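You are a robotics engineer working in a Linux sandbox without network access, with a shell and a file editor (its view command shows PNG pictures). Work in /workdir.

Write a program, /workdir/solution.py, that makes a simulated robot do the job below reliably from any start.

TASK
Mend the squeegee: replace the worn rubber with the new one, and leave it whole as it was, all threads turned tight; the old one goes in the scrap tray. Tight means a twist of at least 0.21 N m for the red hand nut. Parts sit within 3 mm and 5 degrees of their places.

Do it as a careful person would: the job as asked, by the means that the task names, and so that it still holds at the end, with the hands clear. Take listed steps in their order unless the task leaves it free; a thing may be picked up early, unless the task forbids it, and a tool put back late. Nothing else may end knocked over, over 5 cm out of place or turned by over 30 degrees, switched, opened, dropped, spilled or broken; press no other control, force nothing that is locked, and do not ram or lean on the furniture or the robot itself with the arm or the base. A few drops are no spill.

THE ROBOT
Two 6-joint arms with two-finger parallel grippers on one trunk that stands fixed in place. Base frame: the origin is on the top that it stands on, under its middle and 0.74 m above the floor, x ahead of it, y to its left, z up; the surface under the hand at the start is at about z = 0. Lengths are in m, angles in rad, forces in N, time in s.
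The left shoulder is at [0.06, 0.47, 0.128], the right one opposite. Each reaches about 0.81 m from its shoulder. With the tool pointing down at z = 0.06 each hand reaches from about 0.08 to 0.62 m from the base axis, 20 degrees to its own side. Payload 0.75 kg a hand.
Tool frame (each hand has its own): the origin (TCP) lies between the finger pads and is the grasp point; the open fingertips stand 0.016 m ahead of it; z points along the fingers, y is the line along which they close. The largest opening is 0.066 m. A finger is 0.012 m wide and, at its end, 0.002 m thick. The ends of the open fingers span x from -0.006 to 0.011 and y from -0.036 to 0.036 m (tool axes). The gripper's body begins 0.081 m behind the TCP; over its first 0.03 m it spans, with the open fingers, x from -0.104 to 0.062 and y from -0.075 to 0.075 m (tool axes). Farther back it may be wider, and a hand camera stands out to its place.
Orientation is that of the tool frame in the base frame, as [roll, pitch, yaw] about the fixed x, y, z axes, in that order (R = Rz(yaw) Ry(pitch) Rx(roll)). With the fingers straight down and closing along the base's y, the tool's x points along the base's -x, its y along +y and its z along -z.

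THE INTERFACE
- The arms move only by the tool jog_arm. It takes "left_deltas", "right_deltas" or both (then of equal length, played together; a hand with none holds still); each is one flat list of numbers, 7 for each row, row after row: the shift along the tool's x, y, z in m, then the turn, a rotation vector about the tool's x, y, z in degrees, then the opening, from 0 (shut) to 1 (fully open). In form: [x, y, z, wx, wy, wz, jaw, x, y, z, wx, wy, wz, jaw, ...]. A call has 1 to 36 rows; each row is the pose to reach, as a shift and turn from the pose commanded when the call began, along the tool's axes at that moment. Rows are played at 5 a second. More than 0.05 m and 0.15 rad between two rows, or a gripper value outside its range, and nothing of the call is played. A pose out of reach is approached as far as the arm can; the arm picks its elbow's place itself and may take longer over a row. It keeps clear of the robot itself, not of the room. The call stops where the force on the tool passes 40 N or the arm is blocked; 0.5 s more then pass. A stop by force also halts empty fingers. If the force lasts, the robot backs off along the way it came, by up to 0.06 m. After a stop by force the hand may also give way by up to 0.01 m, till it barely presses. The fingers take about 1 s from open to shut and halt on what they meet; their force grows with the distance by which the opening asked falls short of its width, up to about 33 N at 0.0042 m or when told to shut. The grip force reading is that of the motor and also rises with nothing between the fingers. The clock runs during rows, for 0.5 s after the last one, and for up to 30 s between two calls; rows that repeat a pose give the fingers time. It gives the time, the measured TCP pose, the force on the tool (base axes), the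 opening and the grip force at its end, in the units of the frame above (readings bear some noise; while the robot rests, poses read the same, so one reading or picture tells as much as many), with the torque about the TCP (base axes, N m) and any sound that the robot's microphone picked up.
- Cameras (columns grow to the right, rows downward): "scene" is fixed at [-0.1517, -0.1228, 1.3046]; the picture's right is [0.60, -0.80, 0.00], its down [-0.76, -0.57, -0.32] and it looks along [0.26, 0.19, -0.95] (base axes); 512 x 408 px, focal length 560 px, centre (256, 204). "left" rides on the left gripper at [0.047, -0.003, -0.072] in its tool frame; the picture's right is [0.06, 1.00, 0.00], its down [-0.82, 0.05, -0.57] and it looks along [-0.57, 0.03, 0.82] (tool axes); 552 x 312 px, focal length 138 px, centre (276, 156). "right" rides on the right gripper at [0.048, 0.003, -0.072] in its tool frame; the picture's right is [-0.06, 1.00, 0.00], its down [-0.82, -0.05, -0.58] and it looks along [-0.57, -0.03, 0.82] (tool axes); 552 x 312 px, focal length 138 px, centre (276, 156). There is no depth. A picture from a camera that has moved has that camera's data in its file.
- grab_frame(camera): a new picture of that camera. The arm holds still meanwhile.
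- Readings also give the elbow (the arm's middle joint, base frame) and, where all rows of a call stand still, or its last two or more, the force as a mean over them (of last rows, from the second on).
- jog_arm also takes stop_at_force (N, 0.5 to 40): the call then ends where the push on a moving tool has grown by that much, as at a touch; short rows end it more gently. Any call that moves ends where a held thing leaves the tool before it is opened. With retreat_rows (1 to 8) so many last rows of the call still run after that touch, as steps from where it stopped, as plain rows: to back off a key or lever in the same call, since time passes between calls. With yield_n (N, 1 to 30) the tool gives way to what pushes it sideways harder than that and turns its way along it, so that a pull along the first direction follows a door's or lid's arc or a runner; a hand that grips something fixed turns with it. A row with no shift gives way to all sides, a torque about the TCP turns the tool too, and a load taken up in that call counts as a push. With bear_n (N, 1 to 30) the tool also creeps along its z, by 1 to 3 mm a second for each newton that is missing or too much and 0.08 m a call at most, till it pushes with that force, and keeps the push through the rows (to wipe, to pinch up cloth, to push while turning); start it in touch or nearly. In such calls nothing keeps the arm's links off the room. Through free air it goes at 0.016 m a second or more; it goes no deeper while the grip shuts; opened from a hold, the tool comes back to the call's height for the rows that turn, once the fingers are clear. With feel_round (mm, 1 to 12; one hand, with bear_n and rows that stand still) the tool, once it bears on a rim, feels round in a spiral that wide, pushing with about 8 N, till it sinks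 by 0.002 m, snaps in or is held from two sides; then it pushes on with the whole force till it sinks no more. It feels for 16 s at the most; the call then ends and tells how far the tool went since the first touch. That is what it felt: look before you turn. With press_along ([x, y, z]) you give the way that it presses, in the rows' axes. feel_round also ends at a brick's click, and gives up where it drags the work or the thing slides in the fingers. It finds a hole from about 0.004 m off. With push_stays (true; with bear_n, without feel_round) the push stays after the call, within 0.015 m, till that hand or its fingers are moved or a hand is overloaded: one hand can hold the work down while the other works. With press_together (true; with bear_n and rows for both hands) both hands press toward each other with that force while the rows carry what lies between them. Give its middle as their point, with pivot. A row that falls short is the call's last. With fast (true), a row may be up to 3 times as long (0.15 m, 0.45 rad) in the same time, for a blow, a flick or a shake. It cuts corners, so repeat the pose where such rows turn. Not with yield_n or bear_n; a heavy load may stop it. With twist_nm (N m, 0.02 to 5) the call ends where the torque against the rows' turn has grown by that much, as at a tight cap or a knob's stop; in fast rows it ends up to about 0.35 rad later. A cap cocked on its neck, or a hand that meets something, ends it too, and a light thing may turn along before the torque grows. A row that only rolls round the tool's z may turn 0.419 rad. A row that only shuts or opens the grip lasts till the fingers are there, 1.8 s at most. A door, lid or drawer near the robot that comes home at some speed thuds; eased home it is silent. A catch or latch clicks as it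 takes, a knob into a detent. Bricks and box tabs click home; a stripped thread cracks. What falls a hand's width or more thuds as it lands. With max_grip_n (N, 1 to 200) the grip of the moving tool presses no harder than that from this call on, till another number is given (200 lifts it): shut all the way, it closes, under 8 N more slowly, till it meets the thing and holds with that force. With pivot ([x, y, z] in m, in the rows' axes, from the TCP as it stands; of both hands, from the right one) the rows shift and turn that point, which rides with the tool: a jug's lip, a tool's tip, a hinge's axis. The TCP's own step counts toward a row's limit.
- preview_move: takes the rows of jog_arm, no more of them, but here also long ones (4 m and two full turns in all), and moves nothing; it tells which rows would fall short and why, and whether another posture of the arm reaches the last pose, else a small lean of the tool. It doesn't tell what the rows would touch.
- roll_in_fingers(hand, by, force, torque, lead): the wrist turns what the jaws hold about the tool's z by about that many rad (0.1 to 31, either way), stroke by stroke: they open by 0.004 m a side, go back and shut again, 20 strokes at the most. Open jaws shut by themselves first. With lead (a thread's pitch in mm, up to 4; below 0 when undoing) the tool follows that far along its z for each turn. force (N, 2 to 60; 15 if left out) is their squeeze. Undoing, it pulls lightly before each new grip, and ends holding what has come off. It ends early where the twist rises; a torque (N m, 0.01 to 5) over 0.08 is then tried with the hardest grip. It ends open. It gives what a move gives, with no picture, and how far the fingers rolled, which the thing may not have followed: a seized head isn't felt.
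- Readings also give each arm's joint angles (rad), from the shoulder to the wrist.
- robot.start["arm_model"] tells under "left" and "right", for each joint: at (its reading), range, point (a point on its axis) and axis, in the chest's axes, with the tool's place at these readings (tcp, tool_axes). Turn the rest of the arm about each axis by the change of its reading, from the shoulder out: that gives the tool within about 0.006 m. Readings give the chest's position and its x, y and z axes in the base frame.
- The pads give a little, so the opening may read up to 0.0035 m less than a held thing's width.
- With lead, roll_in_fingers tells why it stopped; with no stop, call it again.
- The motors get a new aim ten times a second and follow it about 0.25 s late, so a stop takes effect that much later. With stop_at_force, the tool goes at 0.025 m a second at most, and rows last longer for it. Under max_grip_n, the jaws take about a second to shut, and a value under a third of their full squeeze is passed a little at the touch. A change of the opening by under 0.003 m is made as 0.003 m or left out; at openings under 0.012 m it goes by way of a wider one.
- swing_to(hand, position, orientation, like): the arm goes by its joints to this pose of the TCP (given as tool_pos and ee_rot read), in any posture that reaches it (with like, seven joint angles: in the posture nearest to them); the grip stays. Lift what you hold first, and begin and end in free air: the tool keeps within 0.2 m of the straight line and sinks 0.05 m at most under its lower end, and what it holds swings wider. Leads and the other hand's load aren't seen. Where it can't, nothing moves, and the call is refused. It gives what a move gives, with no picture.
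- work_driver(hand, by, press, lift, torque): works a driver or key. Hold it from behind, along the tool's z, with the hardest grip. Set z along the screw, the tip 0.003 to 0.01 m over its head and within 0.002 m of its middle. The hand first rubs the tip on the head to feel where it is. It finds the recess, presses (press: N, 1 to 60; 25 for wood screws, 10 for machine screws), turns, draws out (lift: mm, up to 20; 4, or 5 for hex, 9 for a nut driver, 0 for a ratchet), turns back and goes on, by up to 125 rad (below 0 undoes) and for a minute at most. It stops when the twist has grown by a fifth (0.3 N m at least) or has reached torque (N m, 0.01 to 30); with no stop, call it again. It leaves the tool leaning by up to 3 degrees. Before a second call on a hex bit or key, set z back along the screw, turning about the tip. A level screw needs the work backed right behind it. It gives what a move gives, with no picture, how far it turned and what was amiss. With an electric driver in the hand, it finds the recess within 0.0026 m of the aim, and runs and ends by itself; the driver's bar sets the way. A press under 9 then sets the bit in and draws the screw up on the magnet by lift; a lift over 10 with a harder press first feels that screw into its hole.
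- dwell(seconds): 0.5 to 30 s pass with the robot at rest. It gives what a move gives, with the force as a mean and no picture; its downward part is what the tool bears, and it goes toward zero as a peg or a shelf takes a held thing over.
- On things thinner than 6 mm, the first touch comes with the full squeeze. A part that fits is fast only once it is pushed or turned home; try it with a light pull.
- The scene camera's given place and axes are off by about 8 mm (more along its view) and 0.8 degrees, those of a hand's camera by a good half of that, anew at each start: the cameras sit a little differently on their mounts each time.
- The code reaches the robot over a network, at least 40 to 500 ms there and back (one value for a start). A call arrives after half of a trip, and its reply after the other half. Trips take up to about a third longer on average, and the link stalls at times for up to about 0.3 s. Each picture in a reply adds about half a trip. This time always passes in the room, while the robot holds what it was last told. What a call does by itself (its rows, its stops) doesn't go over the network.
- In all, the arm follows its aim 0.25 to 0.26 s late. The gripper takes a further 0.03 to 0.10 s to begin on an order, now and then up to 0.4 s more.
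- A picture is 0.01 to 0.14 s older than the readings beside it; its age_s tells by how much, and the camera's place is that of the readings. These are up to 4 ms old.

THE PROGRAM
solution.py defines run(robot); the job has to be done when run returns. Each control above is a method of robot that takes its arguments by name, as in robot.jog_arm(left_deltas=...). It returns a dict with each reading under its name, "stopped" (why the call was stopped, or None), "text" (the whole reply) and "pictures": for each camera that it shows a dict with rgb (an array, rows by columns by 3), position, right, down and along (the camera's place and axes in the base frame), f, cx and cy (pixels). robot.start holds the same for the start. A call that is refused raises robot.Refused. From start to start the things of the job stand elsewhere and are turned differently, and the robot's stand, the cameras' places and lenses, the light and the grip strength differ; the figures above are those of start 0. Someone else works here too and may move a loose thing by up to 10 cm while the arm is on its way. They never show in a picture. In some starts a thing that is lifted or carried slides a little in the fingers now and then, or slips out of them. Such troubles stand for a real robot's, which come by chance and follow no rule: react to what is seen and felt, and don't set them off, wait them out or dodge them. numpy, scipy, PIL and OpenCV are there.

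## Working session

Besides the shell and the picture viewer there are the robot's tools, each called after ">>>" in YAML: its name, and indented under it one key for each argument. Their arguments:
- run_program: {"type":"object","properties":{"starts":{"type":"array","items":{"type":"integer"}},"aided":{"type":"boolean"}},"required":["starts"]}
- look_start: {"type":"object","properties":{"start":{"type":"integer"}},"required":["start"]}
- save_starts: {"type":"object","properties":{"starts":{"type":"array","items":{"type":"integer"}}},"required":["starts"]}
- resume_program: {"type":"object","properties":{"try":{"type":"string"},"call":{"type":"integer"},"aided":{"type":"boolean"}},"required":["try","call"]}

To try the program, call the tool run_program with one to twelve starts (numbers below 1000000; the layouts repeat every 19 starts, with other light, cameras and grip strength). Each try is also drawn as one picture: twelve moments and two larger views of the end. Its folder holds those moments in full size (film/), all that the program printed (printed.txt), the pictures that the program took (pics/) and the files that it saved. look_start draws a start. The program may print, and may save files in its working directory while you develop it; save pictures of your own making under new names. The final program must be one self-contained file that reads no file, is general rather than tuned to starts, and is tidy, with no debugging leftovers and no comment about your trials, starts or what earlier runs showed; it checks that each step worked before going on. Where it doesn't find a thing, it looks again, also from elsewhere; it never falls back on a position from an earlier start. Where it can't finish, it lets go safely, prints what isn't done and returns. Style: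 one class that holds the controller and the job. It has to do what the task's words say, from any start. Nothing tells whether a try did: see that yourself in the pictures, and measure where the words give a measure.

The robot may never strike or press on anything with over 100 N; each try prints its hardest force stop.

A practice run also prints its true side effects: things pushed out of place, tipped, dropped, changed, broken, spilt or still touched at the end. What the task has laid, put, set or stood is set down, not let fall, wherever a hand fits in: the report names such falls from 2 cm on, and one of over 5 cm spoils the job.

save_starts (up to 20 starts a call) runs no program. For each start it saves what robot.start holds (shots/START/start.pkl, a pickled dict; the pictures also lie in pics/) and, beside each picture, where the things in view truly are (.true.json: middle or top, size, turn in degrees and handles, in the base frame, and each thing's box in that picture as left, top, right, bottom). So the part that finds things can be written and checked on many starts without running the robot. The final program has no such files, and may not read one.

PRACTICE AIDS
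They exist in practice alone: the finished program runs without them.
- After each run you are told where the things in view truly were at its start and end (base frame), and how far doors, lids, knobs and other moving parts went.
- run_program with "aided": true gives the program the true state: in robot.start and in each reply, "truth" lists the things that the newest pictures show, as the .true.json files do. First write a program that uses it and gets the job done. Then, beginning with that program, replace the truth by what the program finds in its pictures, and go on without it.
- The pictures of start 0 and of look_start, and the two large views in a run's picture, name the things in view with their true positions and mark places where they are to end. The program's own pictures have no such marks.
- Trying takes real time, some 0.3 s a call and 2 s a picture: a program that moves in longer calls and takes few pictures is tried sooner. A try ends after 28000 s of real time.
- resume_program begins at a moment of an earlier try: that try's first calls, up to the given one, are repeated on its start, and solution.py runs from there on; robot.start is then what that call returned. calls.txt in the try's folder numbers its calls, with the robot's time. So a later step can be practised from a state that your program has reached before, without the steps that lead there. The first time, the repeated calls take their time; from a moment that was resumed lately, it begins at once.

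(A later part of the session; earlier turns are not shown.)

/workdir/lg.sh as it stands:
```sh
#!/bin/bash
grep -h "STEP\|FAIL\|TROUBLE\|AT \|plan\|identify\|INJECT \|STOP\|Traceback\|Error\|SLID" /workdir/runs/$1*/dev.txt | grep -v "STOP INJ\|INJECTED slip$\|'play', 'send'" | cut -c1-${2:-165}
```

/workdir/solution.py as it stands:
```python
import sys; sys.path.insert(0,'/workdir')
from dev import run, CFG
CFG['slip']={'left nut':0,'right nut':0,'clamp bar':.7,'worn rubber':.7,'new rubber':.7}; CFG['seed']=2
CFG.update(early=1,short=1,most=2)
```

>>> run_program:
  starts: [220,221,222,223,224,225,226,227]
  aided: true

```text
start 220: the program ran to its end; ended at 886 s after 571 calls; force stops 0; side effects: none; picture: runs/037_start220/film.png
truly, at the start (base frame, m): new rubber middle [0.191, -0.219, 0.005], turned -125.0 degrees; clamp bar middle [0.28, 0.1, 0.035], turned -90.0 degrees; red hand nut middle [0.28, 0.155, 0.049], turned -90.0 degrees; red hand nut middle [0.28, 0.045, 0.049], turned -90.0 degrees; worn rubber middle [0.268, 0.1, 0.025], turned -90.0 degrees; scrap tray top [0.322, 0.396, 0.004], turned -76.0 degrees; squeegee handle middle [0.31, 0.1, 0.032], turned -90.0 degrees; scrap tray middle [0.322, 0.396, 0.015], turned -76.0 degrees; leaflet middle [0.578, 0.0, 0.133], turned -75.0 degrees
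truly, at the end (base frame, m): new rubber middle [0.27, 0.102, 0.025], turned -90.0 degrees; clamp bar middle [0.281, 0.101, 0.035], turned -90.0 degrees; red hand nut middle [0.202, 0.319, 0.008], turned -65.0 degrees; red hand nut middle [0.16, -0.04, 0.008], turned -111.0 degrees; worn rubber middle [0.323, 0.396, 0.009], turned 104.0 degrees; scrap tray top [0.322, 0.396, 0.004], turned -76.0 degrees; scrap tray middle [0.322, 0.396, 0.015], turned -76.0 degrees; squeegee handle middle [0.311, 0.101, 0.032], turned -90.0 degrees
Not done: nuts (cut short)
Not done: nuts (cut short)
The squeegee is mended.
injected {'clamp bar': 1, 'worn rubber': 2, 'new rubber': 2} twists [] slips 5

start 221: the program ran to its end; ended at 895 s after 543 calls; force stops 0; side effects: none; picture: runs/037_start221/film.png
truly, at the start (base frame, m): new rubber middle [0.164, -0.279, 0.005], turned -180.0 degrees; clamp bar middle [0.28, -0.1, 0.035], turned -90.0 degrees; red hand nut middle [0.28, -0.045, 0.049], turned -90.0 degrees; red hand nut middle [0.28, -0.155, 0.049], turned -90.0 degrees; worn rubber middle [0.268, -0.1, 0.025], turned -90.0 degrees; scrap tray top [0.35, 0.194, 0.004], turned -96.0 degrees; squeegee handle middle [0.31, -0.1, 0.032], turned -90.0 degrees; scrap tray middle [0.35, 0.194, 0.015], turned -96.0 degrees; leaflet middle [0.571, -0.05, 0.133], turned -102.0 degrees
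truly, at the end (base frame, m): new rubber middle [0.269, -0.1, 0.025], turned -90.0 degrees; clamp bar middle [0.282, -0.099, 0.035], turned -90.0 degrees; red hand nut middle [0.063, -0.163, 0.008], turned -110.0 degrees; red hand nut middle [0.324, -0.382, 0.008], turned -160.0 degrees; worn rubber middle [0.353, 0.196, 0.009], turned 83.0 degrees; scrap tray top [0.35, 0.194, 0.004], turned -96.0 degrees; scrap tray middle [0.35, 0.194, 0.015], turned -96.0 degrees; squeegee handle middle [0.311, -0.1, 0.032], turned -90.0 degrees
Not done: nuts (cut short)
Not done: nuts (cut short)
The squeegee is mended.
injected {'clamp bar': 1, 'worn rubber': 2} twists [] slips 3

start 222: the program ran to its end; ended at 915 s after 592 calls; force stops 0; side effects: none; picture: runs/037_start222/film.png
truly, at the start (base frame, m): new rubber middle [0.265, -0.263, 0.005], turned -47.0 degrees; clamp bar middle [0.28, 0.0, 0.035], turned -90.0 degrees; red hand nut middle [0.28, 0.055, 0.049], turned -90.0 degrees; red hand nut middle [0.28, -0.055, 0.049], turned -90.0 degrees; worn rubber middle [0.268, 0.0, 0.025], turned -90.0 degrees; scrap tray top [0.325, 0.341, 0.004], turned -117.0 degrees; squeegee handle middle [0.31, 0.0, 0.032], turned -90.0 degrees; leaflet middle [0.558, -0.124, 0.133], turned -89.0 degrees; scrap tray middle [0.325, 0.341, 0.015], turned -117.0 degrees
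truly, at the end (base frame, m): new rubber middle [0.267, 0.002, 0.025], turned -90.0 degrees; clamp bar middle [0.278, 0.001, 0.035], turned -90.0 degrees; red hand nut middle [0.177, 0.179, 0.008], turned -111.0 degrees; worn rubber middle [0.324, 0.341, 0.009], turned 63.0 degrees; scrap tray top [0.325, 0.341, 0.004], turned -117.0 degrees; scrap tray middle [0.325, 0.341, 0.015], turned -117.0 degrees; leaflet middle [0.558, -0.124, 0.133], turned -89.0 degrees
Not done: nuts (cut short)
Not done: nuts (cut short)
The squeegee is mended.
injected {'clamp bar': 2, 'worn rubber': 2, 'new rubber': 1} twists [] slips 4

start 223: the program ran to its end; ended at 1198 s after 676 calls; force stops 0; side effects: none; picture: runs/037_start223/film.png
truly, at the start (base frame, m): new rubber middle [0.069, -0.261, 0.005], turned -152.0 degrees; clamp bar middle [0.28, -0.1, 0.035], turned -90.0 degrees; red hand nut middle [0.28, -0.045, 0.049], turned -90.0 degrees; red hand nut middle [0.28, -0.155, 0.049], turned -90.0 degrees; worn rubber middle [0.268, -0.1, 0.025], turned -90.0 degrees; scrap tray top [0.329, 0.204, 0.004], turned -95.0 degrees; squeegee handle middle [0.31, -0.1, 0.032], turned -90.0 degrees; leaflet middle [0.529, -0.081, 0.133], turned -94.0 degrees; scrap tray middle [0.329, 0.204, 0.015], turned -95.0 degrees
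truly, at the end (base frame, m): new rubber middle [0.268, -0.1, 0.025], turned -90.0 degrees; clamp bar middle [0.28, -0.099, 0.035], turned -90.0 degrees; red hand nut middle [0.269, -0.322, 0.008], turned -109.0 degrees; red hand nut middle [0.189, -0.302, 0.008], turned -113.0 degrees; worn rubber middle [0.329, 0.205, 0.009], turned -95.0 degrees; scrap tray top [0.329, 0.205, 0.004], turned -95.0 degrees; scrap tray middle [0.329, 0.205, 0.015], turned -95.0 degrees; squeegee handle middle [0.31, -0.099, 0.032], turned -90.0 degrees; leaflet middle [0.529, -0.081, 0.133], turned -94.0 degrees
TROUBLE scrap worn rubber: the fingers missed the worn rubber
Not done: nuts (cut short)
Not done: nuts (cut short)
The squeegee is mended.
injected {'clamp bar': 2, 'worn rubber': 2, 'new rubber': 2} twists [] slips 6

start 224: the program ran to its end; ended at 906 s after 484 calls; force stops 0; side effects: none; picture: runs/037_start224/film.png
truly, at the start (base frame, m): new rubber middle [0.394, -0.336, 0.005], turned -22.0 degrees; clamp bar middle [0.28, 0.0, 0.035], turned -90.0 degrees; red hand nut middle [0.28, 0.055, 0.049], turned -90.0 degrees; red hand nut middle [0.28, -0.055, 0.049], turned -90.0 degrees; worn rubber middle [0.268, 0.0, 0.025], turned -90.0 degrees; scrap tray top [0.257, 0.283, 0.004], turned -72.0 degrees; squeegee handle middle [0.31, 0.0, 0.032], turned -90.0 degrees; scrap tray middle [0.257, 0.283, 0.015], turned -72.0 degrees; leaflet middle [0.538, 0.103, 0.133], turned -70.0 degrees
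truly, at the end (base frame, m): new rubber middle [0.268, 0.0, 0.025], turned -90.0 degrees; clamp bar middle [0.279, -0.001, 0.035], turned -90.0 degrees; red hand nut middle [0.119, 0.193, 0.008], turned -115.0 degrees; red hand nut middle [0.186, -0.206, 0.008], turned -111.0 degrees; worn rubber middle [0.258, 0.283, 0.009], turned -72.0 degrees; scrap tray top [0.259, 0.283, 0.004], turned -72.0 degrees; scrap tray middle [0.259, 0.283, 0.015], turned -72.0 degrees; leaflet middle [0.538, 0.103, 0.133], turned -70.0 degrees; squeegee handle middle [0.309, -0.001, 0.032], turned -90.0 degrees
Not done: nuts (cut short)
Not done: nuts (cut short)
The squeegee is mended.
injected {'clamp bar': 2} twists [] slips 2

start 225: the program ran to its end; ended at 856 s after 473 calls; force stops 0; side effects: none; picture: runs/037_start225/film.png
truly, at the start (base frame, m): new rubber middle [0.223, -0.274, 0.005], turned -132.0 degrees; clamp bar middle [0.23, 0.05, 0.035], turned -90.0 degrees; red hand nut middle [0.23, 0.105, 0.049], turned -90.0 degrees; red hand nut middle [0.23, -0.005, 0.049], turned -90.0 degrees; worn rubber middle [0.218, 0.05, 0.025], turned -90.0 degrees; scrap tray top [0.253, 0.386, 0.004], turned -116.0 degrees; leaflet middle [0.503, -0.042, 0.133], turned -106.0 degrees; squeegee handle middle [0.26, 0.05, 0.032], turned -90.0 degrees; scrap tray middle [0.253, 0.386, 0.015], turned -116.0 degrees
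truly, at the end (base frame, m): new rubber middle [0.223, -0.274, 0.005], turned -132.0 degrees; clamp bar middle [0.121, 0.119, 0.006], turned -90.0 degrees; red hand nut middle [0.321, 0.238, 0.008], turned -113.0 degrees; red hand nut middle [0.124, -0.138, 0.008], turned -63.0 degrees; worn rubber middle [0.172, 0.109, 0.005], turned 93.0 degrees; scrap tray top [0.253, 0.386, 0.004], turned -116.0 degrees; scrap tray middle [0.253, 0.386, 0.015], turned -116.0 degrees; squeegee handle middle [0.26, 0.051, 0.032], turned -90.0 degrees; leaflet middle [0.503, -0.042, 0.133], turned -106.0 degrees; blue ink tub middle [0.68, -0.41, 0.04], turned -78.0 degrees; yellow ink tub middle [0.65, -0.54, 0.04], turned -110.0 degrees
TROUBLE scrap worn rubber: the table has no room for the worn rubber
TROUBLE scrap worn rubber: the fingers met something beside the worn rubber
TROUBLE scrap worn rubber: the table has no room for the worn rubber
TROUBLE scrap worn rubber: the table has no room for the worn rubber
TROUBLE scrap worn rubber: the table has no room for the worn rubber
TROUBLE scrap worn rubber: the table has no room for the worn rubber
TROUBLE scrap worn rubber: the table has no room for the worn rubber
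TROUBLE scrap worn rubber: the table has no room for the worn rubber
TROUBLE scrap worn rubber: the table has no room for the worn rubber
Not done: scrap worn rubber, put on new rubber, put on clamp bar, put on left nut, put on right nut.
injected {'clamp bar': 2, 'worn rubber': 1} twists [] slips 3

start 226: the program ran to its end; ended at 945 s after 589 calls; force stops 0; side effects: none; picture: runs/037_start226/film.png
truly, at the start (base frame, m): new rubber middle [0.36, -0.32, 0.005], turned -8.0 degrees; clamp bar middle [0.23, -0.05, 0.035], turned -90.0 degrees; red hand nut middle [0.23, 0.005, 0.049], turned -90.0 degrees; red hand nut middle [0.23, -0.105, 0.049], turned -90.0 degrees; worn rubber middle [0.218, -0.05, 0.025], turned -90.0 degrees; scrap tray top [0.266, 0.261, 0.004], turned -84.0 degrees; leaflet middle [0.528, 0.029, 0.133], turned -88.0 degrees; scrap tray middle [0.266, 0.261, 0.015], turned -84.0 degrees; squeegee handle middle [0.26, -0.05, 0.032], turned -90.0 degrees
truly, at the end (base frame, m): new rubber middle [0.219, -0.048, 0.025], turned -91.0 degrees; clamp bar middle [0.23, -0.048, 0.035], turned -91.0 degrees; red hand nut middle [0.125, 0.139, 0.008], turned 152.0 degrees; red hand nut middle [0.203, -0.237, 0.008], turned -109.0 degrees; worn rubber middle [0.266, 0.26, 0.009], turned -83.0 degrees; scrap tray top [0.267, 0.261, 0.004], turned -84.0 degrees; scrap tray middle [0.267, 0.261, 0.015], turned -84.0 degrees; squeegee handle middle [0.26, -0.049, 0.032], turned -91.0 degrees
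TROUBLE take off left nut: stopped in row 3 (left hand): the held thing left the tool; the commanded pose is n
TROUBLE scrap worn rubber: the worn rubber sticks on the studs
Not done: nuts (cut short)
Not done: nuts (cut short)
The squeegee is mended.
injected {'clamp bar': 1, 'worn rubber': 2, 'new rubber': 2} twists [] slips 5

start 227: the program ran to its end; ended at 998 s after 514 calls; force stops 0; side effects: none; picture: runs/037_start227/film.png
truly, at the start (base frame, m): new rubber middle [0.18, -0.298, 0.005], turned -119.0 degrees; clamp bar middle [0.28, 0.0, 0.035], turned -90.0 degrees; red hand nut middle [0.28, 0.055, 0.049], turned -90.0 degrees; red hand nut middle [0.28, -0.055, 0.049], turned -90.0 degrees; worn rubber middle [0.268, 0.0, 0.025], turned -90.0 degrees; scrap tray top [0.262, 0.316, 0.004], turned -112.0 degrees; squeegee handle middle [0.31, 0.0, 0.032], turned -90.0 degrees; leaflet middle [0.588, -0.031, 0.133], turned -105.0 degrees; scrap tray middle [0.262, 0.316, 0.015], turned -112.0 degrees
truly, at the end (base frame, m): new rubber middle [0.269, 0.001, 0.025], turned -90.0 degrees; clamp bar middle [0.159, -0.001, 0.006], turned -87.0 degrees; red hand nut middle [0.057, 0.16, 0.008], turned -68.0 degrees; red hand nut middle [0.321, -0.199, 0.008], turned -112.0 degrees; worn rubber middle [0.262, 0.315, 0.009], turned -112.0 degrees; scrap tray top [0.263, 0.315, 0.004], turned -112.0 degrees; squeegee handle middle [0.311, 0.001, 0.032], turned -90.0 degrees; scrap tray middle [0.263, 0.315, 0.015], turned -112.0 degrees; leaflet middle [0.588, -0.031, 0.133], turned -105.0 degrees
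TROUBLE put on new rubber: a pose is out of reach
TROUBLE put on new rubber: a pose is out of reach
TROUBLE put on new rubber: a pose is out of reach
TROUBLE put on new rubber: a pose is out of reach
TROUBLE put on new rubber: a pose is out of reach
TROUBLE put on new rubber: a pose is out of reach
TROUBLE put on new rubber: a pose is out of reach
TROUBLE put on new rubber: a pose is out of reach
TROUBLE put on new rubber: a pose is out of reach
TROUBLE put on new rubber: a pose is out of reach
TROUBLE withdraw : a pose is out of reach
TROUBLE withdraw : a pose is out of reach
TROUBLE withdraw : a pose is out of reach
TROUBLE withdraw : a pose is out of reach
TROUBLE withdraw : a pose is out of reach
TROUBLE withdraw : a pose is out of reach
TROUBLE withdraw : a pose is out of reach
TROUBLE withdraw : a pose is out of reach
TROUBLE withdraw : a pose is out of reach
TROUBLE withdraw : a pose is out of reach
Not done: put on new rubber, put on clamp bar, put on left nut, put on right nut.
injected {'clamp bar': 2, 'worn rubber': 2} twists [] slips 4
```

```bash
cd /workdir && grep -B7 -A3 -m1 "FAIL.*put_on" runs/037_start227/dev.txt | cut -c1-210; grep "FAIL" runs/037_start227/dev.txt | tail -2; tail -4 runs/037_start227/trace.txt | cut -c1-290; echo; grep -B4 -A1 -m1 "STOP.*held" runs/037_start226/dev.txt | cut -c1-200; n=$(grep -m1 "STOP.*held" runs/037_start226/dev.txt | sed 's/ *#\([0-9]*\) .*/\1/'); grep -B3 -A2 "^#$n " runs/037_start226/trace.txt | cut -c1-190; echo; grep -B12 "sticks" runs/037_start226/dev.txt | cut -c1-200
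```

```text
  #482 v119.1 r check_grasp [-0.1 -1.1  0.6] [-0.   0.  -0.1] crade 0.93/0.75 hande 0.82/0.50 clamr 0.94/0.82 trayy 0.07/0.06 wornr 0.43/0.14 new r 0.97/0.91
  #490 sink left 11.4 [-0.1  0.7 11.4] [ 0.  -0.1 -0.2] [-6.8, -18.3, -2.3]
  #492 v120.1 r check_grasp [ 0.1 -0.3  0.5] [ 0.   0.1 -0. ] crade 0.93/0.71 hande 0.87/0.72 clamr 0.93/0.82 trayy 0.35/0.11 wornr 0.51/0.27 new r 0.97/0.92
  #497 v121.1 r check_grasp [ 0.1 -0.2  0.2] [ 0.1  0.1 -0. ] crade 0.93/0.71 hande 0.93/0.90 clamr 0.94/0.83 trayy 0.39/0.18 wornr 0.50/0.00 new r 0.97/0.91
  #505 sink left -2.9 [-0.6 -0.1 -2.9] [-0.1  0.1  0.1] [9.0, 23.3, -1.9]
  #509 sink left 0.5 [-0.3 -0.5  0.5] [-0.1  0.  -0. ] [-0.1, 1.2, 2.2]
  #512 sink left 1.0 [-0.2 -0.6  1. ] [-0.2 -0.4 -0.2] [3.7, 12.2, 11.0]
  #514 t=998 FAIL ['put_on', 'put_on', 'rise', 'step', 'posture', 'aim', 'inverse'] 
TROUBLE put on new rubber: a pose is out of reach
TROUBLE put on new rubber: a pose is out of reach
TROUBLE put on new rubber: a pose is out of reach
  #387 t=794 FAIL ['scrap', 'fetch', 'pick', 'take', 'take', 'step', 'play', 'send'] 
  #514 t=998 FAIL ['put_on', 'put_on', 'rise', 'step', 'posture', 'aim', 'inverse'] 
#511 t=993.5 r step<sink<put rows 2 [-2.5 -0.4  1.5] [ 0.1 -0.3 -0. ] jaw 0.00 -> [268.    8.9  33.2] [-177.8  -21.9  -91. ] F[-8.1, -19.4, 4.8] M[0.16, -0.06, -0.02] w47.0 q[1.222, 1.045, 0.0, 0.553, -0.166, 1.89, -0.365] lead[ 4.1 21.3 -7.6  1.1  3.8  0.7] 
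#512 t=994.8 r step<sink<put rows 2 [-1.6 -0.1  1.6] [ 0.1 -0.2 -0. ] jaw 0.00 -> [268.    9.2  32.9] [-177.3  -21.9  -91.4] F[3.7, 12.2, 11.0] M[-0.35, 0.0, -0.05] w47.0 q[1.223, 1.045, 0.0, 0.557, -0.171, 1.887, -0.358] lead[ 3.9 24.3 -7.4  0.4 -7.4 -0.1] 
#513 t=996.0 r jaws<release<put rows 2 [  5.1   1.9 -12.2] [ 0.5 -0.3  0.3] jaw 0.00 -> [267.9   9.2  33. ] [-177.3  -21.8  -91.4] F[5.7, 15.7, 1.0] M[-0.13, -0.06, 0.04] w47.0 q[1.223, 1.042, 0.0, 0.562, -0.171, 1.883, -0.358] lead[  5.9  28.  -10.   -5.7 -10.3   6.3] 
#514 t=998.1 r jaws<release<put rows 3 [0. 0. 0.] [0. 0. 0.] jaw 0.88 -> [267.9   9.2  33.1] [-177.2  -21.8  -91.4] F[-1.8, -3.9, -1.3] M[0.1, 0.06, 0.07] w58.1 q[1.223, 1.042, 0.0, 0.562, -0.173, 1.883, -0.356] lead[0. 0. 0. 0. 0. 0.] 

    height 0.1 0.07
  #54 sink left -0.6 [ 0.1  0.9 -0.6] [ 0.2 -0.   0.2] [1.4, -4.7, -1.7]
  #55 v015.1 l see_nut [ 0.1  0.  -0.2] [ 0. -0. -0.] crade 0.92/0.86 hande 0.95/0.81 wornr 0.92/0.71 clamr 0.95/0.71 leftt 0.93/0.92
    height 0.3 -0.11
  #60 STOP stopped in row 3 (left hand): the held thing left the tool; the commanded pose is now the measured one
  #60 t=122 FAIL ['take_off', 'unscrew', 'roll', 'send'] 
#57 t=118.1 l step<settle<clasp rows 2 [-5.1 -1.6  3.5] [ 0.3 -1.  -0.7] jaw 0.66 -> [226.1  -5.5  64.1] [-179.5   -2.8  -57.9] F[4.1, -13.3, -1.5] M[-0.04, -0.05, -0.09] w43.0 q[1.243, 0.55
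#58 t=119.2 l step<settle<clasp rows 2 [ 3.5  0.4 -4.1] [-0.1  0.7 -0.1] jaw 0.66 -> [226.3  -5.2  64.7] [-179.5   -2.7  -57.8] F[-0.8, 1.1, -4.2] M[-0.1, 0.03, -0.08] w43.0 q[1.243, 0.55, 0
#59 t=120.8 l jaws<close_on<clasp rows 3 [0. 0. 0.] [0. 0. 0.] jaw 0.00 -> [226.2  -5.4  65.4] [-179.6   -2.7  -57.7] F[-1.2, 1.8, -0.3] M[-0.07, 0.01, -0.19] w28.8 q[1.241, 0.55, 0.0, 1.316
#60 t=122.5 l roll<unscrew<take_off rows 16 [ 0.   0.  -1.2] [   0.     0.  -332.4] jaw 0.00 -> [227.1  -5.2  66.2] [178.   -2.   -6.1] F[-0.3, -1.5, 0.4] M[0.11, -0.05, 0.11] w28.8 q[1.239,
#61 t=123.6 l jaws<let_go<persist rows 2 [0. 0. 0.] [0. 0. 0.] jaw 0.00 -> [227.1  -5.2  66.2] [178.   -2.   -6.1] F[0.4, -0.7, 1.1] M[0.17, -0.04, 0.13] w28.8 q[1.239, 0.55, 0.0, 1.314, -0.
#62 t=125.0 l jaws<let_go<persist rows 3 [0. 0. 0.] [0. 0. 0.] jaw 0.62 -> [227.1  -5.4  66.2] [178.   -2.   -6.4] F[0.2, -1.0, 0.6] M[0.15, 0.02, 0.11] w40.8 q[1.239, 0.55, 0.0, 1.316, -0.0

#266 t=467 STEP scrap worn rubber
  #270 v064 l identify tray merit 0.96 (0.96/0.96) fits 2 1s [265.5 259.2  15. ] yaw 6 tilt 0 | true [266. 261.  15.] yaw 6 tilt 0
  AT tray [265.5 259.2  15. ] yaw 6 tilt 0 | true [266. 261.  15.] yaw 6 tilt 0
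  plan worn rubber to [277.5 260.5   4. ] tilt 0 left tip [-12.   0.   2.] yaw -90 lean -0 0.2s
  #273 v065.1 l still_there [-0.  -0.3  0.4] [ 0.   0.1 -0. ] crade 0.95/0.93 hande 0.97/0.94 wornr 0.72/0.33 right 0.87/0.85 new r 0.91/0.78 clamr 0.97/0.86
  #279 v066.1 l still_there [-0.4 -0.5  0.4] [-0. -0.  0.] crade 0.92/0.86 hande 0.96/0.90 wornr 0.84/0.56 right 0.83/0.82 new r 0.90/0.78 clamr 0.96/0.88
  #285 sink left -1.5 [-0.9 -0.2 -1.5] [ 0.3  0.1 -0. ] [0.8, -0.7, 3.0]
  #286 v067.1 l pick [ 0.3  0.1 -0.3] [0. 0. 0.] crade 0.60/0.52 hande 0.96/0.94 wornr 0.76/0.30 right 0.86/0.83 new r 0.91/0.75 clamr 0.96/0.89
  #291 v068.1 l still_there [-0.2 -0.2 -0. ] [-0.   0.1  0. ] crade 0.49/0.38 hande 0.58/0.46 wornr 0.73/0.50 right 0.83/0.82 new r 0.86/0.75 clamr 0.96/0.86
  #294 v069.1 l take [-0.1 -0.2 -0. ] [ 0.   0.  -0.1] crade 0.69/0.00 hande 0.92/0.85 wornr 0.73/0.29 right 0.87/0.83 new r 0.86/0.75 clamr 0.95/0.85
  #297 sink left 0.3 [0.3 0.6 0.3] [ 0.  -0.1  0.2] [3.1, -10.4, 4.7]
  #299 t=516 FAIL ['scrap', 'fetch', 'pick', 'take', 'take'] 
TROUBLE scrap worn rubber: the worn rubber sticks on the studs
```

```bash
cd /workdir && ./lg.sh 037_start225 150 | grep -v "AT \|tray\b.*merit" | awk '/INJECT worn/{c=0;p=1} p&&c++<26'; ./lg.sh 037_start223 150 | grep -B7 -A8 "missed" | grep -v "AT "
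```

```text
INJECT worn rubber #383 at [211.2 140.9  96.6] width 0.0
TROUBLE scrap worn rubber: the worn rubber slipped out of the fingers
#384 t=643 STEP scrap worn rubber
  #390 v101 l identify worn rubber merit 0.93 (0.93/0.92) fits 11 5s [171.4 109.5   4.5] yaw -178 tilt 0 | true [172. 109.   5.] yaw 183 tilt 0
  #392 v102 l identify worn rubber merit 0.95 (0.95/0.95) fits 3 1s [171.2 109.4   4.5] yaw -178 tilt 0 | true [172. 109.   5.] yaw 183 tilt 0
  #394 v103 l identify worn rubber merit 0.95 (0.95/0.95) fits 3 1s [171.2 109.5   4.5] yaw -178 tilt 0 | true [172. 109.   5.] yaw 183 tilt 0
  plan worn rubber to [243.1 392.6   4. ] tilt 0 None 7.1s
  #394 t=665 FAIL ['scrap', 'fetch', 'stopovers', 'free_spot'] 
TROUBLE scrap worn rubber: the table has no room for the worn rubber
#394 t=665 STEP scrap worn rubber
  #400 v105 l identify worn rubber merit 0.85 (0.86/0.84) fits 3 2s [171.9 109.5   4.5] yaw -178 tilt 0 | true [172. 109.   5.] yaw 183 tilt 0
  #402 v106 l identify worn rubber merit 0.87 (0.88/0.86) fits 3 2s [171.9 109.5   4.5] yaw -178 tilt 0 | true [172. 109.   5.] yaw 183 tilt 0
  plan worn rubber to [243.3 392.9   4. ] tilt 0 left tip [-12. -75.   5.] yaw -88 lean 0 4.1s
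  #414 t=707 FAIL ['scrap', 'fetch', 'pick'] 
TROUBLE scrap worn rubber: the fingers met something beside the worn rubber
#415 t=708 STEP scrap worn rubber
  #422 v110 l identify worn rubber merit 0.84 (0.87/0.82) fits 3 1s [170.4 109.3   4.5] yaw -178 tilt 0 | true [172. 109.   5.] yaw 183 tilt 0
  #424 v111 l identify worn rubber merit 0.89 (0.90/0.88) fits 3 1s [171.6 109.4   4.5] yaw -178 tilt 0 | true [172. 109.   5.] yaw 183 tilt 0
  plan worn rubber to [243.3 392.8   4. ] tilt 0 None 2.4s
  #424 t=723 FAIL ['scrap', 'fetch', 'stopovers', 'free_spot'] 
TROUBLE scrap worn rubber: the table has no room for the worn rubber
#424 t=723 STEP scrap worn rubber
  #430 v113 l identify worn rubber merit 0.79 (0.80/0.77) fits 3 2s [172.4 109.5   4.5] yaw 2 tilt 0 | true [172. 109.   5.] yaw 183 tilt 0
  #432 v114 l identify worn rubber merit 0.94 (0.94/0.94) fits 3 1s [171.  109.5   4.5] yaw -178 tilt 0 | true [172. 109.   5.] yaw 183 tilt 0
  plan worn rubber to [243.3 393.    4. ] tilt 0 None 3.6s
  #432 t=743 FAIL ['scrap', 'fetch', 'stopovers', 'free_spot'] 
  #391 v091 r identify worn rubber merit 0.90 (0.98/0.95) fits 3 2s [259.5 -89.3  40.6] yaw -2 tilt 58 | true [263. -92.  41.] yaw -1 tilt 58
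  plan worn rubber to [320.  207.3   4. ] tilt 0 None 0.0s
  plan worn rubber to [200. 240.   0.] tilt 0 None 0.0s
  plan worn rubber to [220. -40.   0.] tilt 0 None 0.0s
  plan worn rubber to [187.5 240.   10.6] tilt 55 left tip [ 1.7 -0.   4.5] yaw -91 lean -20 4.7s
  #407 t=727 FAIL ['scrap', 'fetch', 'pick', 'close_on'] 
TROUBLE scrap worn rubber: the fingers missed the worn rubber
#408 t=728 STEP scrap worn rubber
  #413 v095 l identify tray merit 0.95 (0.97/0.94) fits 2 1s [331.5 206.   15. ] yaw 174 tilt 0 | true [329. 204.  15.] yaw -5 tilt 0
  #416 v096 r identify worn rubber merit 0.79 (0.79/0.78) fits 20 10s [218.7 -89.4   4.5] yaw 177 tilt 0 | true [222. -93.   5.] yaw -2 tilt 0
  #418 v097 r identify worn rubber merit 0.96 (0.96/0.95) fits 3 1s [218.8 -89.2   4.5] yaw -3 tilt 0 | true [222. -93.   5.] yaw -2 tilt 0
  plan worn rubber to [321. 207.   4.] tilt 0 None 3.2s
```

```bash
cd /workdir && wc -l src/*.py && cat build.sh stress.sh && cat src/a_geom.py
```

```text
  230 src/a_geom.py
  191 src/b_vision.py
  272 src/c_arm.py
  262 src/d_see.py
  448 src/e_job.py
 1403 total
#!/bin/bash
# build.sh [final]
cd /workdir && cat src/a_geom.py src/b_vision.py src/c_arm.py src/d_see.py src/e_job.py > mend.py
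if [ "$1" = final ]; then cp mend.py solution.py; else printf "import sys; sys.path.insert(0,'/workdir')\nfrom dev import run\n" > solution.py; fi
python3 -c "import mend"
#!/bin/bash
# stress.sh nut bar rubber seed [more python]
cd /workdir && ./build.sh && cat > solution.py <<END
import sys; sys.path.insert(0,'/workdir')
from dev import run, CFG
CFG['slip']={'left nut':$1,'right nut':$1,'clamp bar':$2,'worn rubber':$3,'new rubber':$3}; CFG['seed']=$4
CFG.update($5)
END
"""Replaces the worn rubber of a squeegee with the new one.

The hand cameras match simple solid models to the edges in their pictures. Each match places the things
and also teaches a Kalman filter how far the hand truly lies from where its motors read it.
"""
from functools import cache
from itertools import chain, product
from types import SimpleNamespace

import cv2
import numpy as np
from scipy.linalg import block_diag
from scipy.ndimage import uniform_filter1d
from scipy.optimize import least_squares, linprog
from scipy.spatial import ConvexHull
from scipy.spatial.transform import Rotation

MM, DEG = 1e-3, np.pi / 180
RANDOM = np.random.default_rng(0)


# Poses are 4 x 4 matrices; a small motion is a shift and a rotation vector, both in base axes.

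def spin(vector):
    return cv2.Rodrigues(np.array(vector, float))[0]


def pose(position=(0, 0, 0), rotation=np.eye(3)):
    T = np.eye(4)
    T[:3, :3], T[:3, 3] = rotation, position
    return T


def flat(x, y, z=0, yaw=0):
    return pose((x, y, z), spin((0, 0, yaw)))


def downward(x, y, z, yaw=0, lean=0):
    """A tool pose with the fingers down, leaning about the line along which they close."""
    return flat(x, y, z, yaw) @ pose(rotation=spin((0, np.pi + lean, 0)))


def lifted(T, height):
    return pose((0, 0, height)) @ T


def heading(T):
    return np.arctan2(-T[0, 1], T[1, 1])


def tilt(T):
    return np.arccos(np.clip(T[2, 2], -1, 1))


def apply(T, points):
    return points @ T[:3, :3].T + T[:3, 3]


def inv(T):
    return pose(-T[:3, :3].T @ T[:3, 3], T[:3, :3].T)


def nudged(T, motion, pivot=None):
    pivot = T[:3, 3] if pivot is None else pivot
    R = spin(motion[3:])
    return pose(pivot + motion[:3] - R @ pivot, R) @ T


def gap(A, B):
    """The motion that takes B to A."""
    return np.concatenate([A[:3, 3] - B[:3, 3], cv2.Rodrigues(A[:3, :3] @ B[:3, :3].T)[0].ravel()])


def size(vector):
    return np.linalg.norm(vector, axis=-1)


def leeway(xy, yaw=0, z=0, tilt=0, roll=0):
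    """Standard deviations of a pose, from millimetres and degrees. A long thing may also roll about its length."""
    return np.array([xy * MM, xy * MM, z * MM, tilt * DEG, (tilt + roll) * DEG, yaw * DEG])


# Models, in millimetres. A stuff's tint is its log red/green and log blue/green against the table, and their spread.

TINTS = {'table': (0, 0, .06), 'wood': (.30, -.36, .1), 'blue': (-.45, .85, .15), 'metal': (-.02, .13, .1),
         'mirror': (.1, 0, .3), 'orange': (.45, -.45, .25), 'green': (-.65, -.3, .15), 'red': (1, .1, .2),
         'brass': (.25, -.7, .2), 'grey': (-.04, .2, .08), 'hole': (0, .1, .7), 'hand': (0, .1, .1)}
STUFFS = list(TINTS)


def solid(stuff, corners, traced=True):
    """A convex solid: its planes, and its edges with the two planes that meet in each."""
    corners = np.array(corners, float) * MM
    hull = ConvexHull(corners)
    planes, face = np.unique(hull.equations.round(7), axis=0, return_inverse=True)
    face = face.ravel()
    edges = np.array([(*np.delete(hull.simplices[i], k), face[i], face[j]) for i, row in enumerate(hull.neighbors)
                      for k, j in enumerate(row) if i < j and face[i] != face[j]])
    return dict(stuff=STUFFS.index(stuff), planes=planes, edges=corners[edges[:, :2]], faces=edges[:, 2:], traced=traced)


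def box(stuff, xs, ys, zs, traced=True):
    return solid(stuff, [(x, y, z) for x in xs for y in ys for z in zs], traced)


def drum(stuff, x, y, zs, radius, sides=16):
    angles = np.arange(sides) * 2 * np.pi / sides
    return solid(stuff, [(x + radius * np.cos(a), y + radius * np.sin(a), z) for a in angles for z in zs])


def ridge(stuff, xs, ys, zs, radius):
    """A box with its upper edges rounded."""
    arc = np.radians([0, 30, 60, 90])
    ball = np.array([(np.cos(a) * np.cos(b), np.sin(a) * np.cos(b), np.sin(b)) for a in arc for b in arc])
    top = np.vstack([(xs[i], ys[j], zs[1]) + radius * (ball - 1) * (2 * i - 1, 2 * j - 1, 1) for i, j in np.ndindex(2, 2)])
    return solid(stuff, np.vstack([top, top * (1, 1, 0) + (0, 0, zs[0])]))


def plate(xs, ys, zs):
    return [box('metal', xs, ys, (zs[1] - .05, zs[1])), box('mirror', xs, ys, (zs[0], zs[1] - .05), False)]


def holes(top, x=0):
    return [drum('hole', x, y, (top - .01, top + .05), 5) for y in (-55, 55)]


def rubber(stuff, width=50):
    return [box(stuff, (-12 - width / 2, -12 + width / 2), (-100, 100), (0, 9))] + holes(9, 12 * (width / 50 - 1))


def trough(half_width, half_length, height, radius):
    """A floor and four walls, each with half of its two round corners."""
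    solids = [box('grey', (3 - half_width, half_width - 3), (3 - half_length, half_length - 3), (0, 4))]
    for side in (0, 90, 180, 270):
        arc = np.radians(side + np.array([-45, -22, -.01, .01, 22, 45]))
        out = np.c_[np.cos(arc), np.sin(arc)]
        rim = np.sign(out) * (half_width - radius, half_length - radius) + radius * out
        solids.append(solid('grey', [(x, y, z) for x, y in rim for z in (0, height)]))
    return solids


@cache
def fingers(width):
    """The gripper at this opening, as far as it hides things from its own camera."""
    finger = [(8.9, 0, 12.3), (-1.1, 0, 12.3), (8.9, 2, 12.3), (-1.1, 2, 12.3), (17.4, 0, -28.7), (17.4, 20.5, -28.7),
              (-18.1, 0, -33.7), (-18.1, 20, -33.7), (-28, 0, -58.7), (19, 0, -58.7), (19, 40, -58.7)]
    carriage = [(x, y, z) for y in (0, 45) for x, z in [(17, -29), (23, -38), (25, -48), (25, -66), (-26, -66)]]
    return [solid('hand', (np.array(part) + (0, width / MM / 2, 0)) * (1, side, 1), False)
            for part in (finger, carriage) for side in (1, -1)] + [box('hand', (-104, 10), (-75, 75), (-110, -76), False)]


@cache
def skin(width):
    """Points all over the outside of the gripper at this opening."""
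    finger = [(x, side * (width / MM / 2 + y), 12.3 - back) for back in range(0, 42, 6) for side in (1, -1)
              for x in (-1.1 - .41 * back, 4, 8.9 + .21 * back) for y in (0, 2 + .45 * back)]
    body = [(x, y, -81) for x in np.linspace(-104, 62, 9) for y in (-35, -12, 12, 35)]
    return np.array(finger + body + [(0, y, -81) for y in (-75, -55, 55, 75)]) * MM


NUT = [drum('red', 0, 0, (6, 16), 14.7, 24), drum('brass', 0, 0, (0, 16.05), 7.5)]
SHAPES = {
    'cradle': [box('wood', (-28.1, 89.8), (-125, 125), (.5, 12)), box('wood', (-28.1, -16.2), (-125, 125), (.5, 17)),
               box('wood', (20.1, 89.8), (101.3, 125), (12, 23.6)), box('wood', (20.1, 89.8), (-125, -101.3), (12, 23.6)),
               box('wood', (76.3, 89.8), (-101.3, 101.3), (12, 23.6))],
    'handle': plate((-15, 75), (-100, 100), (12, 20)) + [ridge('blue', (40, 75), (-100, 100), (20, 37.4), 6.1)]
    + [drum('mirror', 0, y, (20, 52), 3.5) for y in (-55, 55)],
    'worn rubber': rubber('orange'), 'new rubber': rubber('green'),
    'clamp bar': plate((-15, 15), (-100, 100), (0, 12)) + holes(12),
    'left nut': NUT, 'right nut': NUT, 'tray': trough(55, 125, 30, 10)}
CORNERS = {name: np.vstack([s['edges'] for s in solids]).reshape(-1, 3) for name, solids in SHAPES.items()}
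BOUNDS = {name: np.percentile(corners, (0, 100), axis=0) for name, corners in CORNERS.items()}
NUTS = ('left nut', 'right nut')

# Each part's place on the handle, whose frame lies at table level midway between the studs.
SEATS = {'worn rubber': flat(0, 0, .020), 'new rubber': flat(0, 0, .020), 'clamp bar': flat(0, 0, .029),
         'left nut': flat(0, .055, .041), 'right nut': flat(0, -.055, .041)}
HOLES = np.array([(0, .055, .005), (0, -.055, .005)])
STUD_TOP, PITCH, THREAD = .052, 1.25 * MM, 7.5 * MM
TRAY_FLOOR = .004
FAR = .34       # the table beyond is left to the leaflet

# What to search a picture for: stuff, the middle of its top face in the thing's frame, and that face's size.
MARKS = {'handle': ('blue', (.057, 0, .034), (.035, .2)), 'tray': ('grey', (0, 0, .02), (.11, .25)),
         'worn rubber': ('orange', (-.012, 0, .009), (.05, .2)), 'new rubber': ('green', (-.012, 0, .009), (.05, .2)),
         'clamp bar': ('metal', (0, 0, .012), (.03, .2)), **dict.fromkeys(NUTS, ('red', (0, 0, .011), (.028, .028)))}


def middle(name, T):
    return apply(T, np.array(MARKS[name][1]))


def lowest(name, T):
    return apply(T, CORNERS[name])[:, 2].min()


@cache
def footprint(name):
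    """Points all over a thing's underside."""
    low, high = BOUNDS[name]
    return np.mgrid[low[0] + .003:high[0] - .002:.003, low[1] + .003:high[1] - .002:.003, 0:1].reshape(3, -1).T


def turned(name, T, angle=np.pi):
    """The thing's pose after a turn about the upright through its middle."""
    return nudged(T, np.r_[np.zeros(5), angle], middle(name, T))


def reversals(name, T):
    """The pose, and that with the thing's ends changed over."""
    return [T, nudged(T, np.r_[0, 0, 0, np.pi * T[:3, 2]], middle(name, T))]


def tipped(name, T, angle, yaw=0):
    """The thing at the same spot and level, but tilted by this angle."""
    U = flat(*middle(name, T), yaw) @ pose(rotation=spin((0, angle, 0))) @ pose(-np.array(MARKS[name][1]))
    return lifted(U, lowest(name, T) - lowest(name, U))


def girth(name, grasp):
    """How wide a thing is between the fingers, with the tool at this pose in its frame."""
    return np.ptp(BOUNDS[name][:, 2 if abs(grasp[2, 1]) > .7 else 0])


def alike(name, T):
    """The poses that come to the same for a thing."""
    if name not in NUTS:
        return reversals(name, T) if name == 'worn rubber' else [T]
    rolls = np.arange(0, 360, 15) if 10 * DEG < tilt(T) < 170 * DEG else [0]
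    return [turned(name, T, yaw * DEG) @ flat(0, 0, 0, roll * DEG) for yaw in range(0, 360, 45) for roll in rolls]
```

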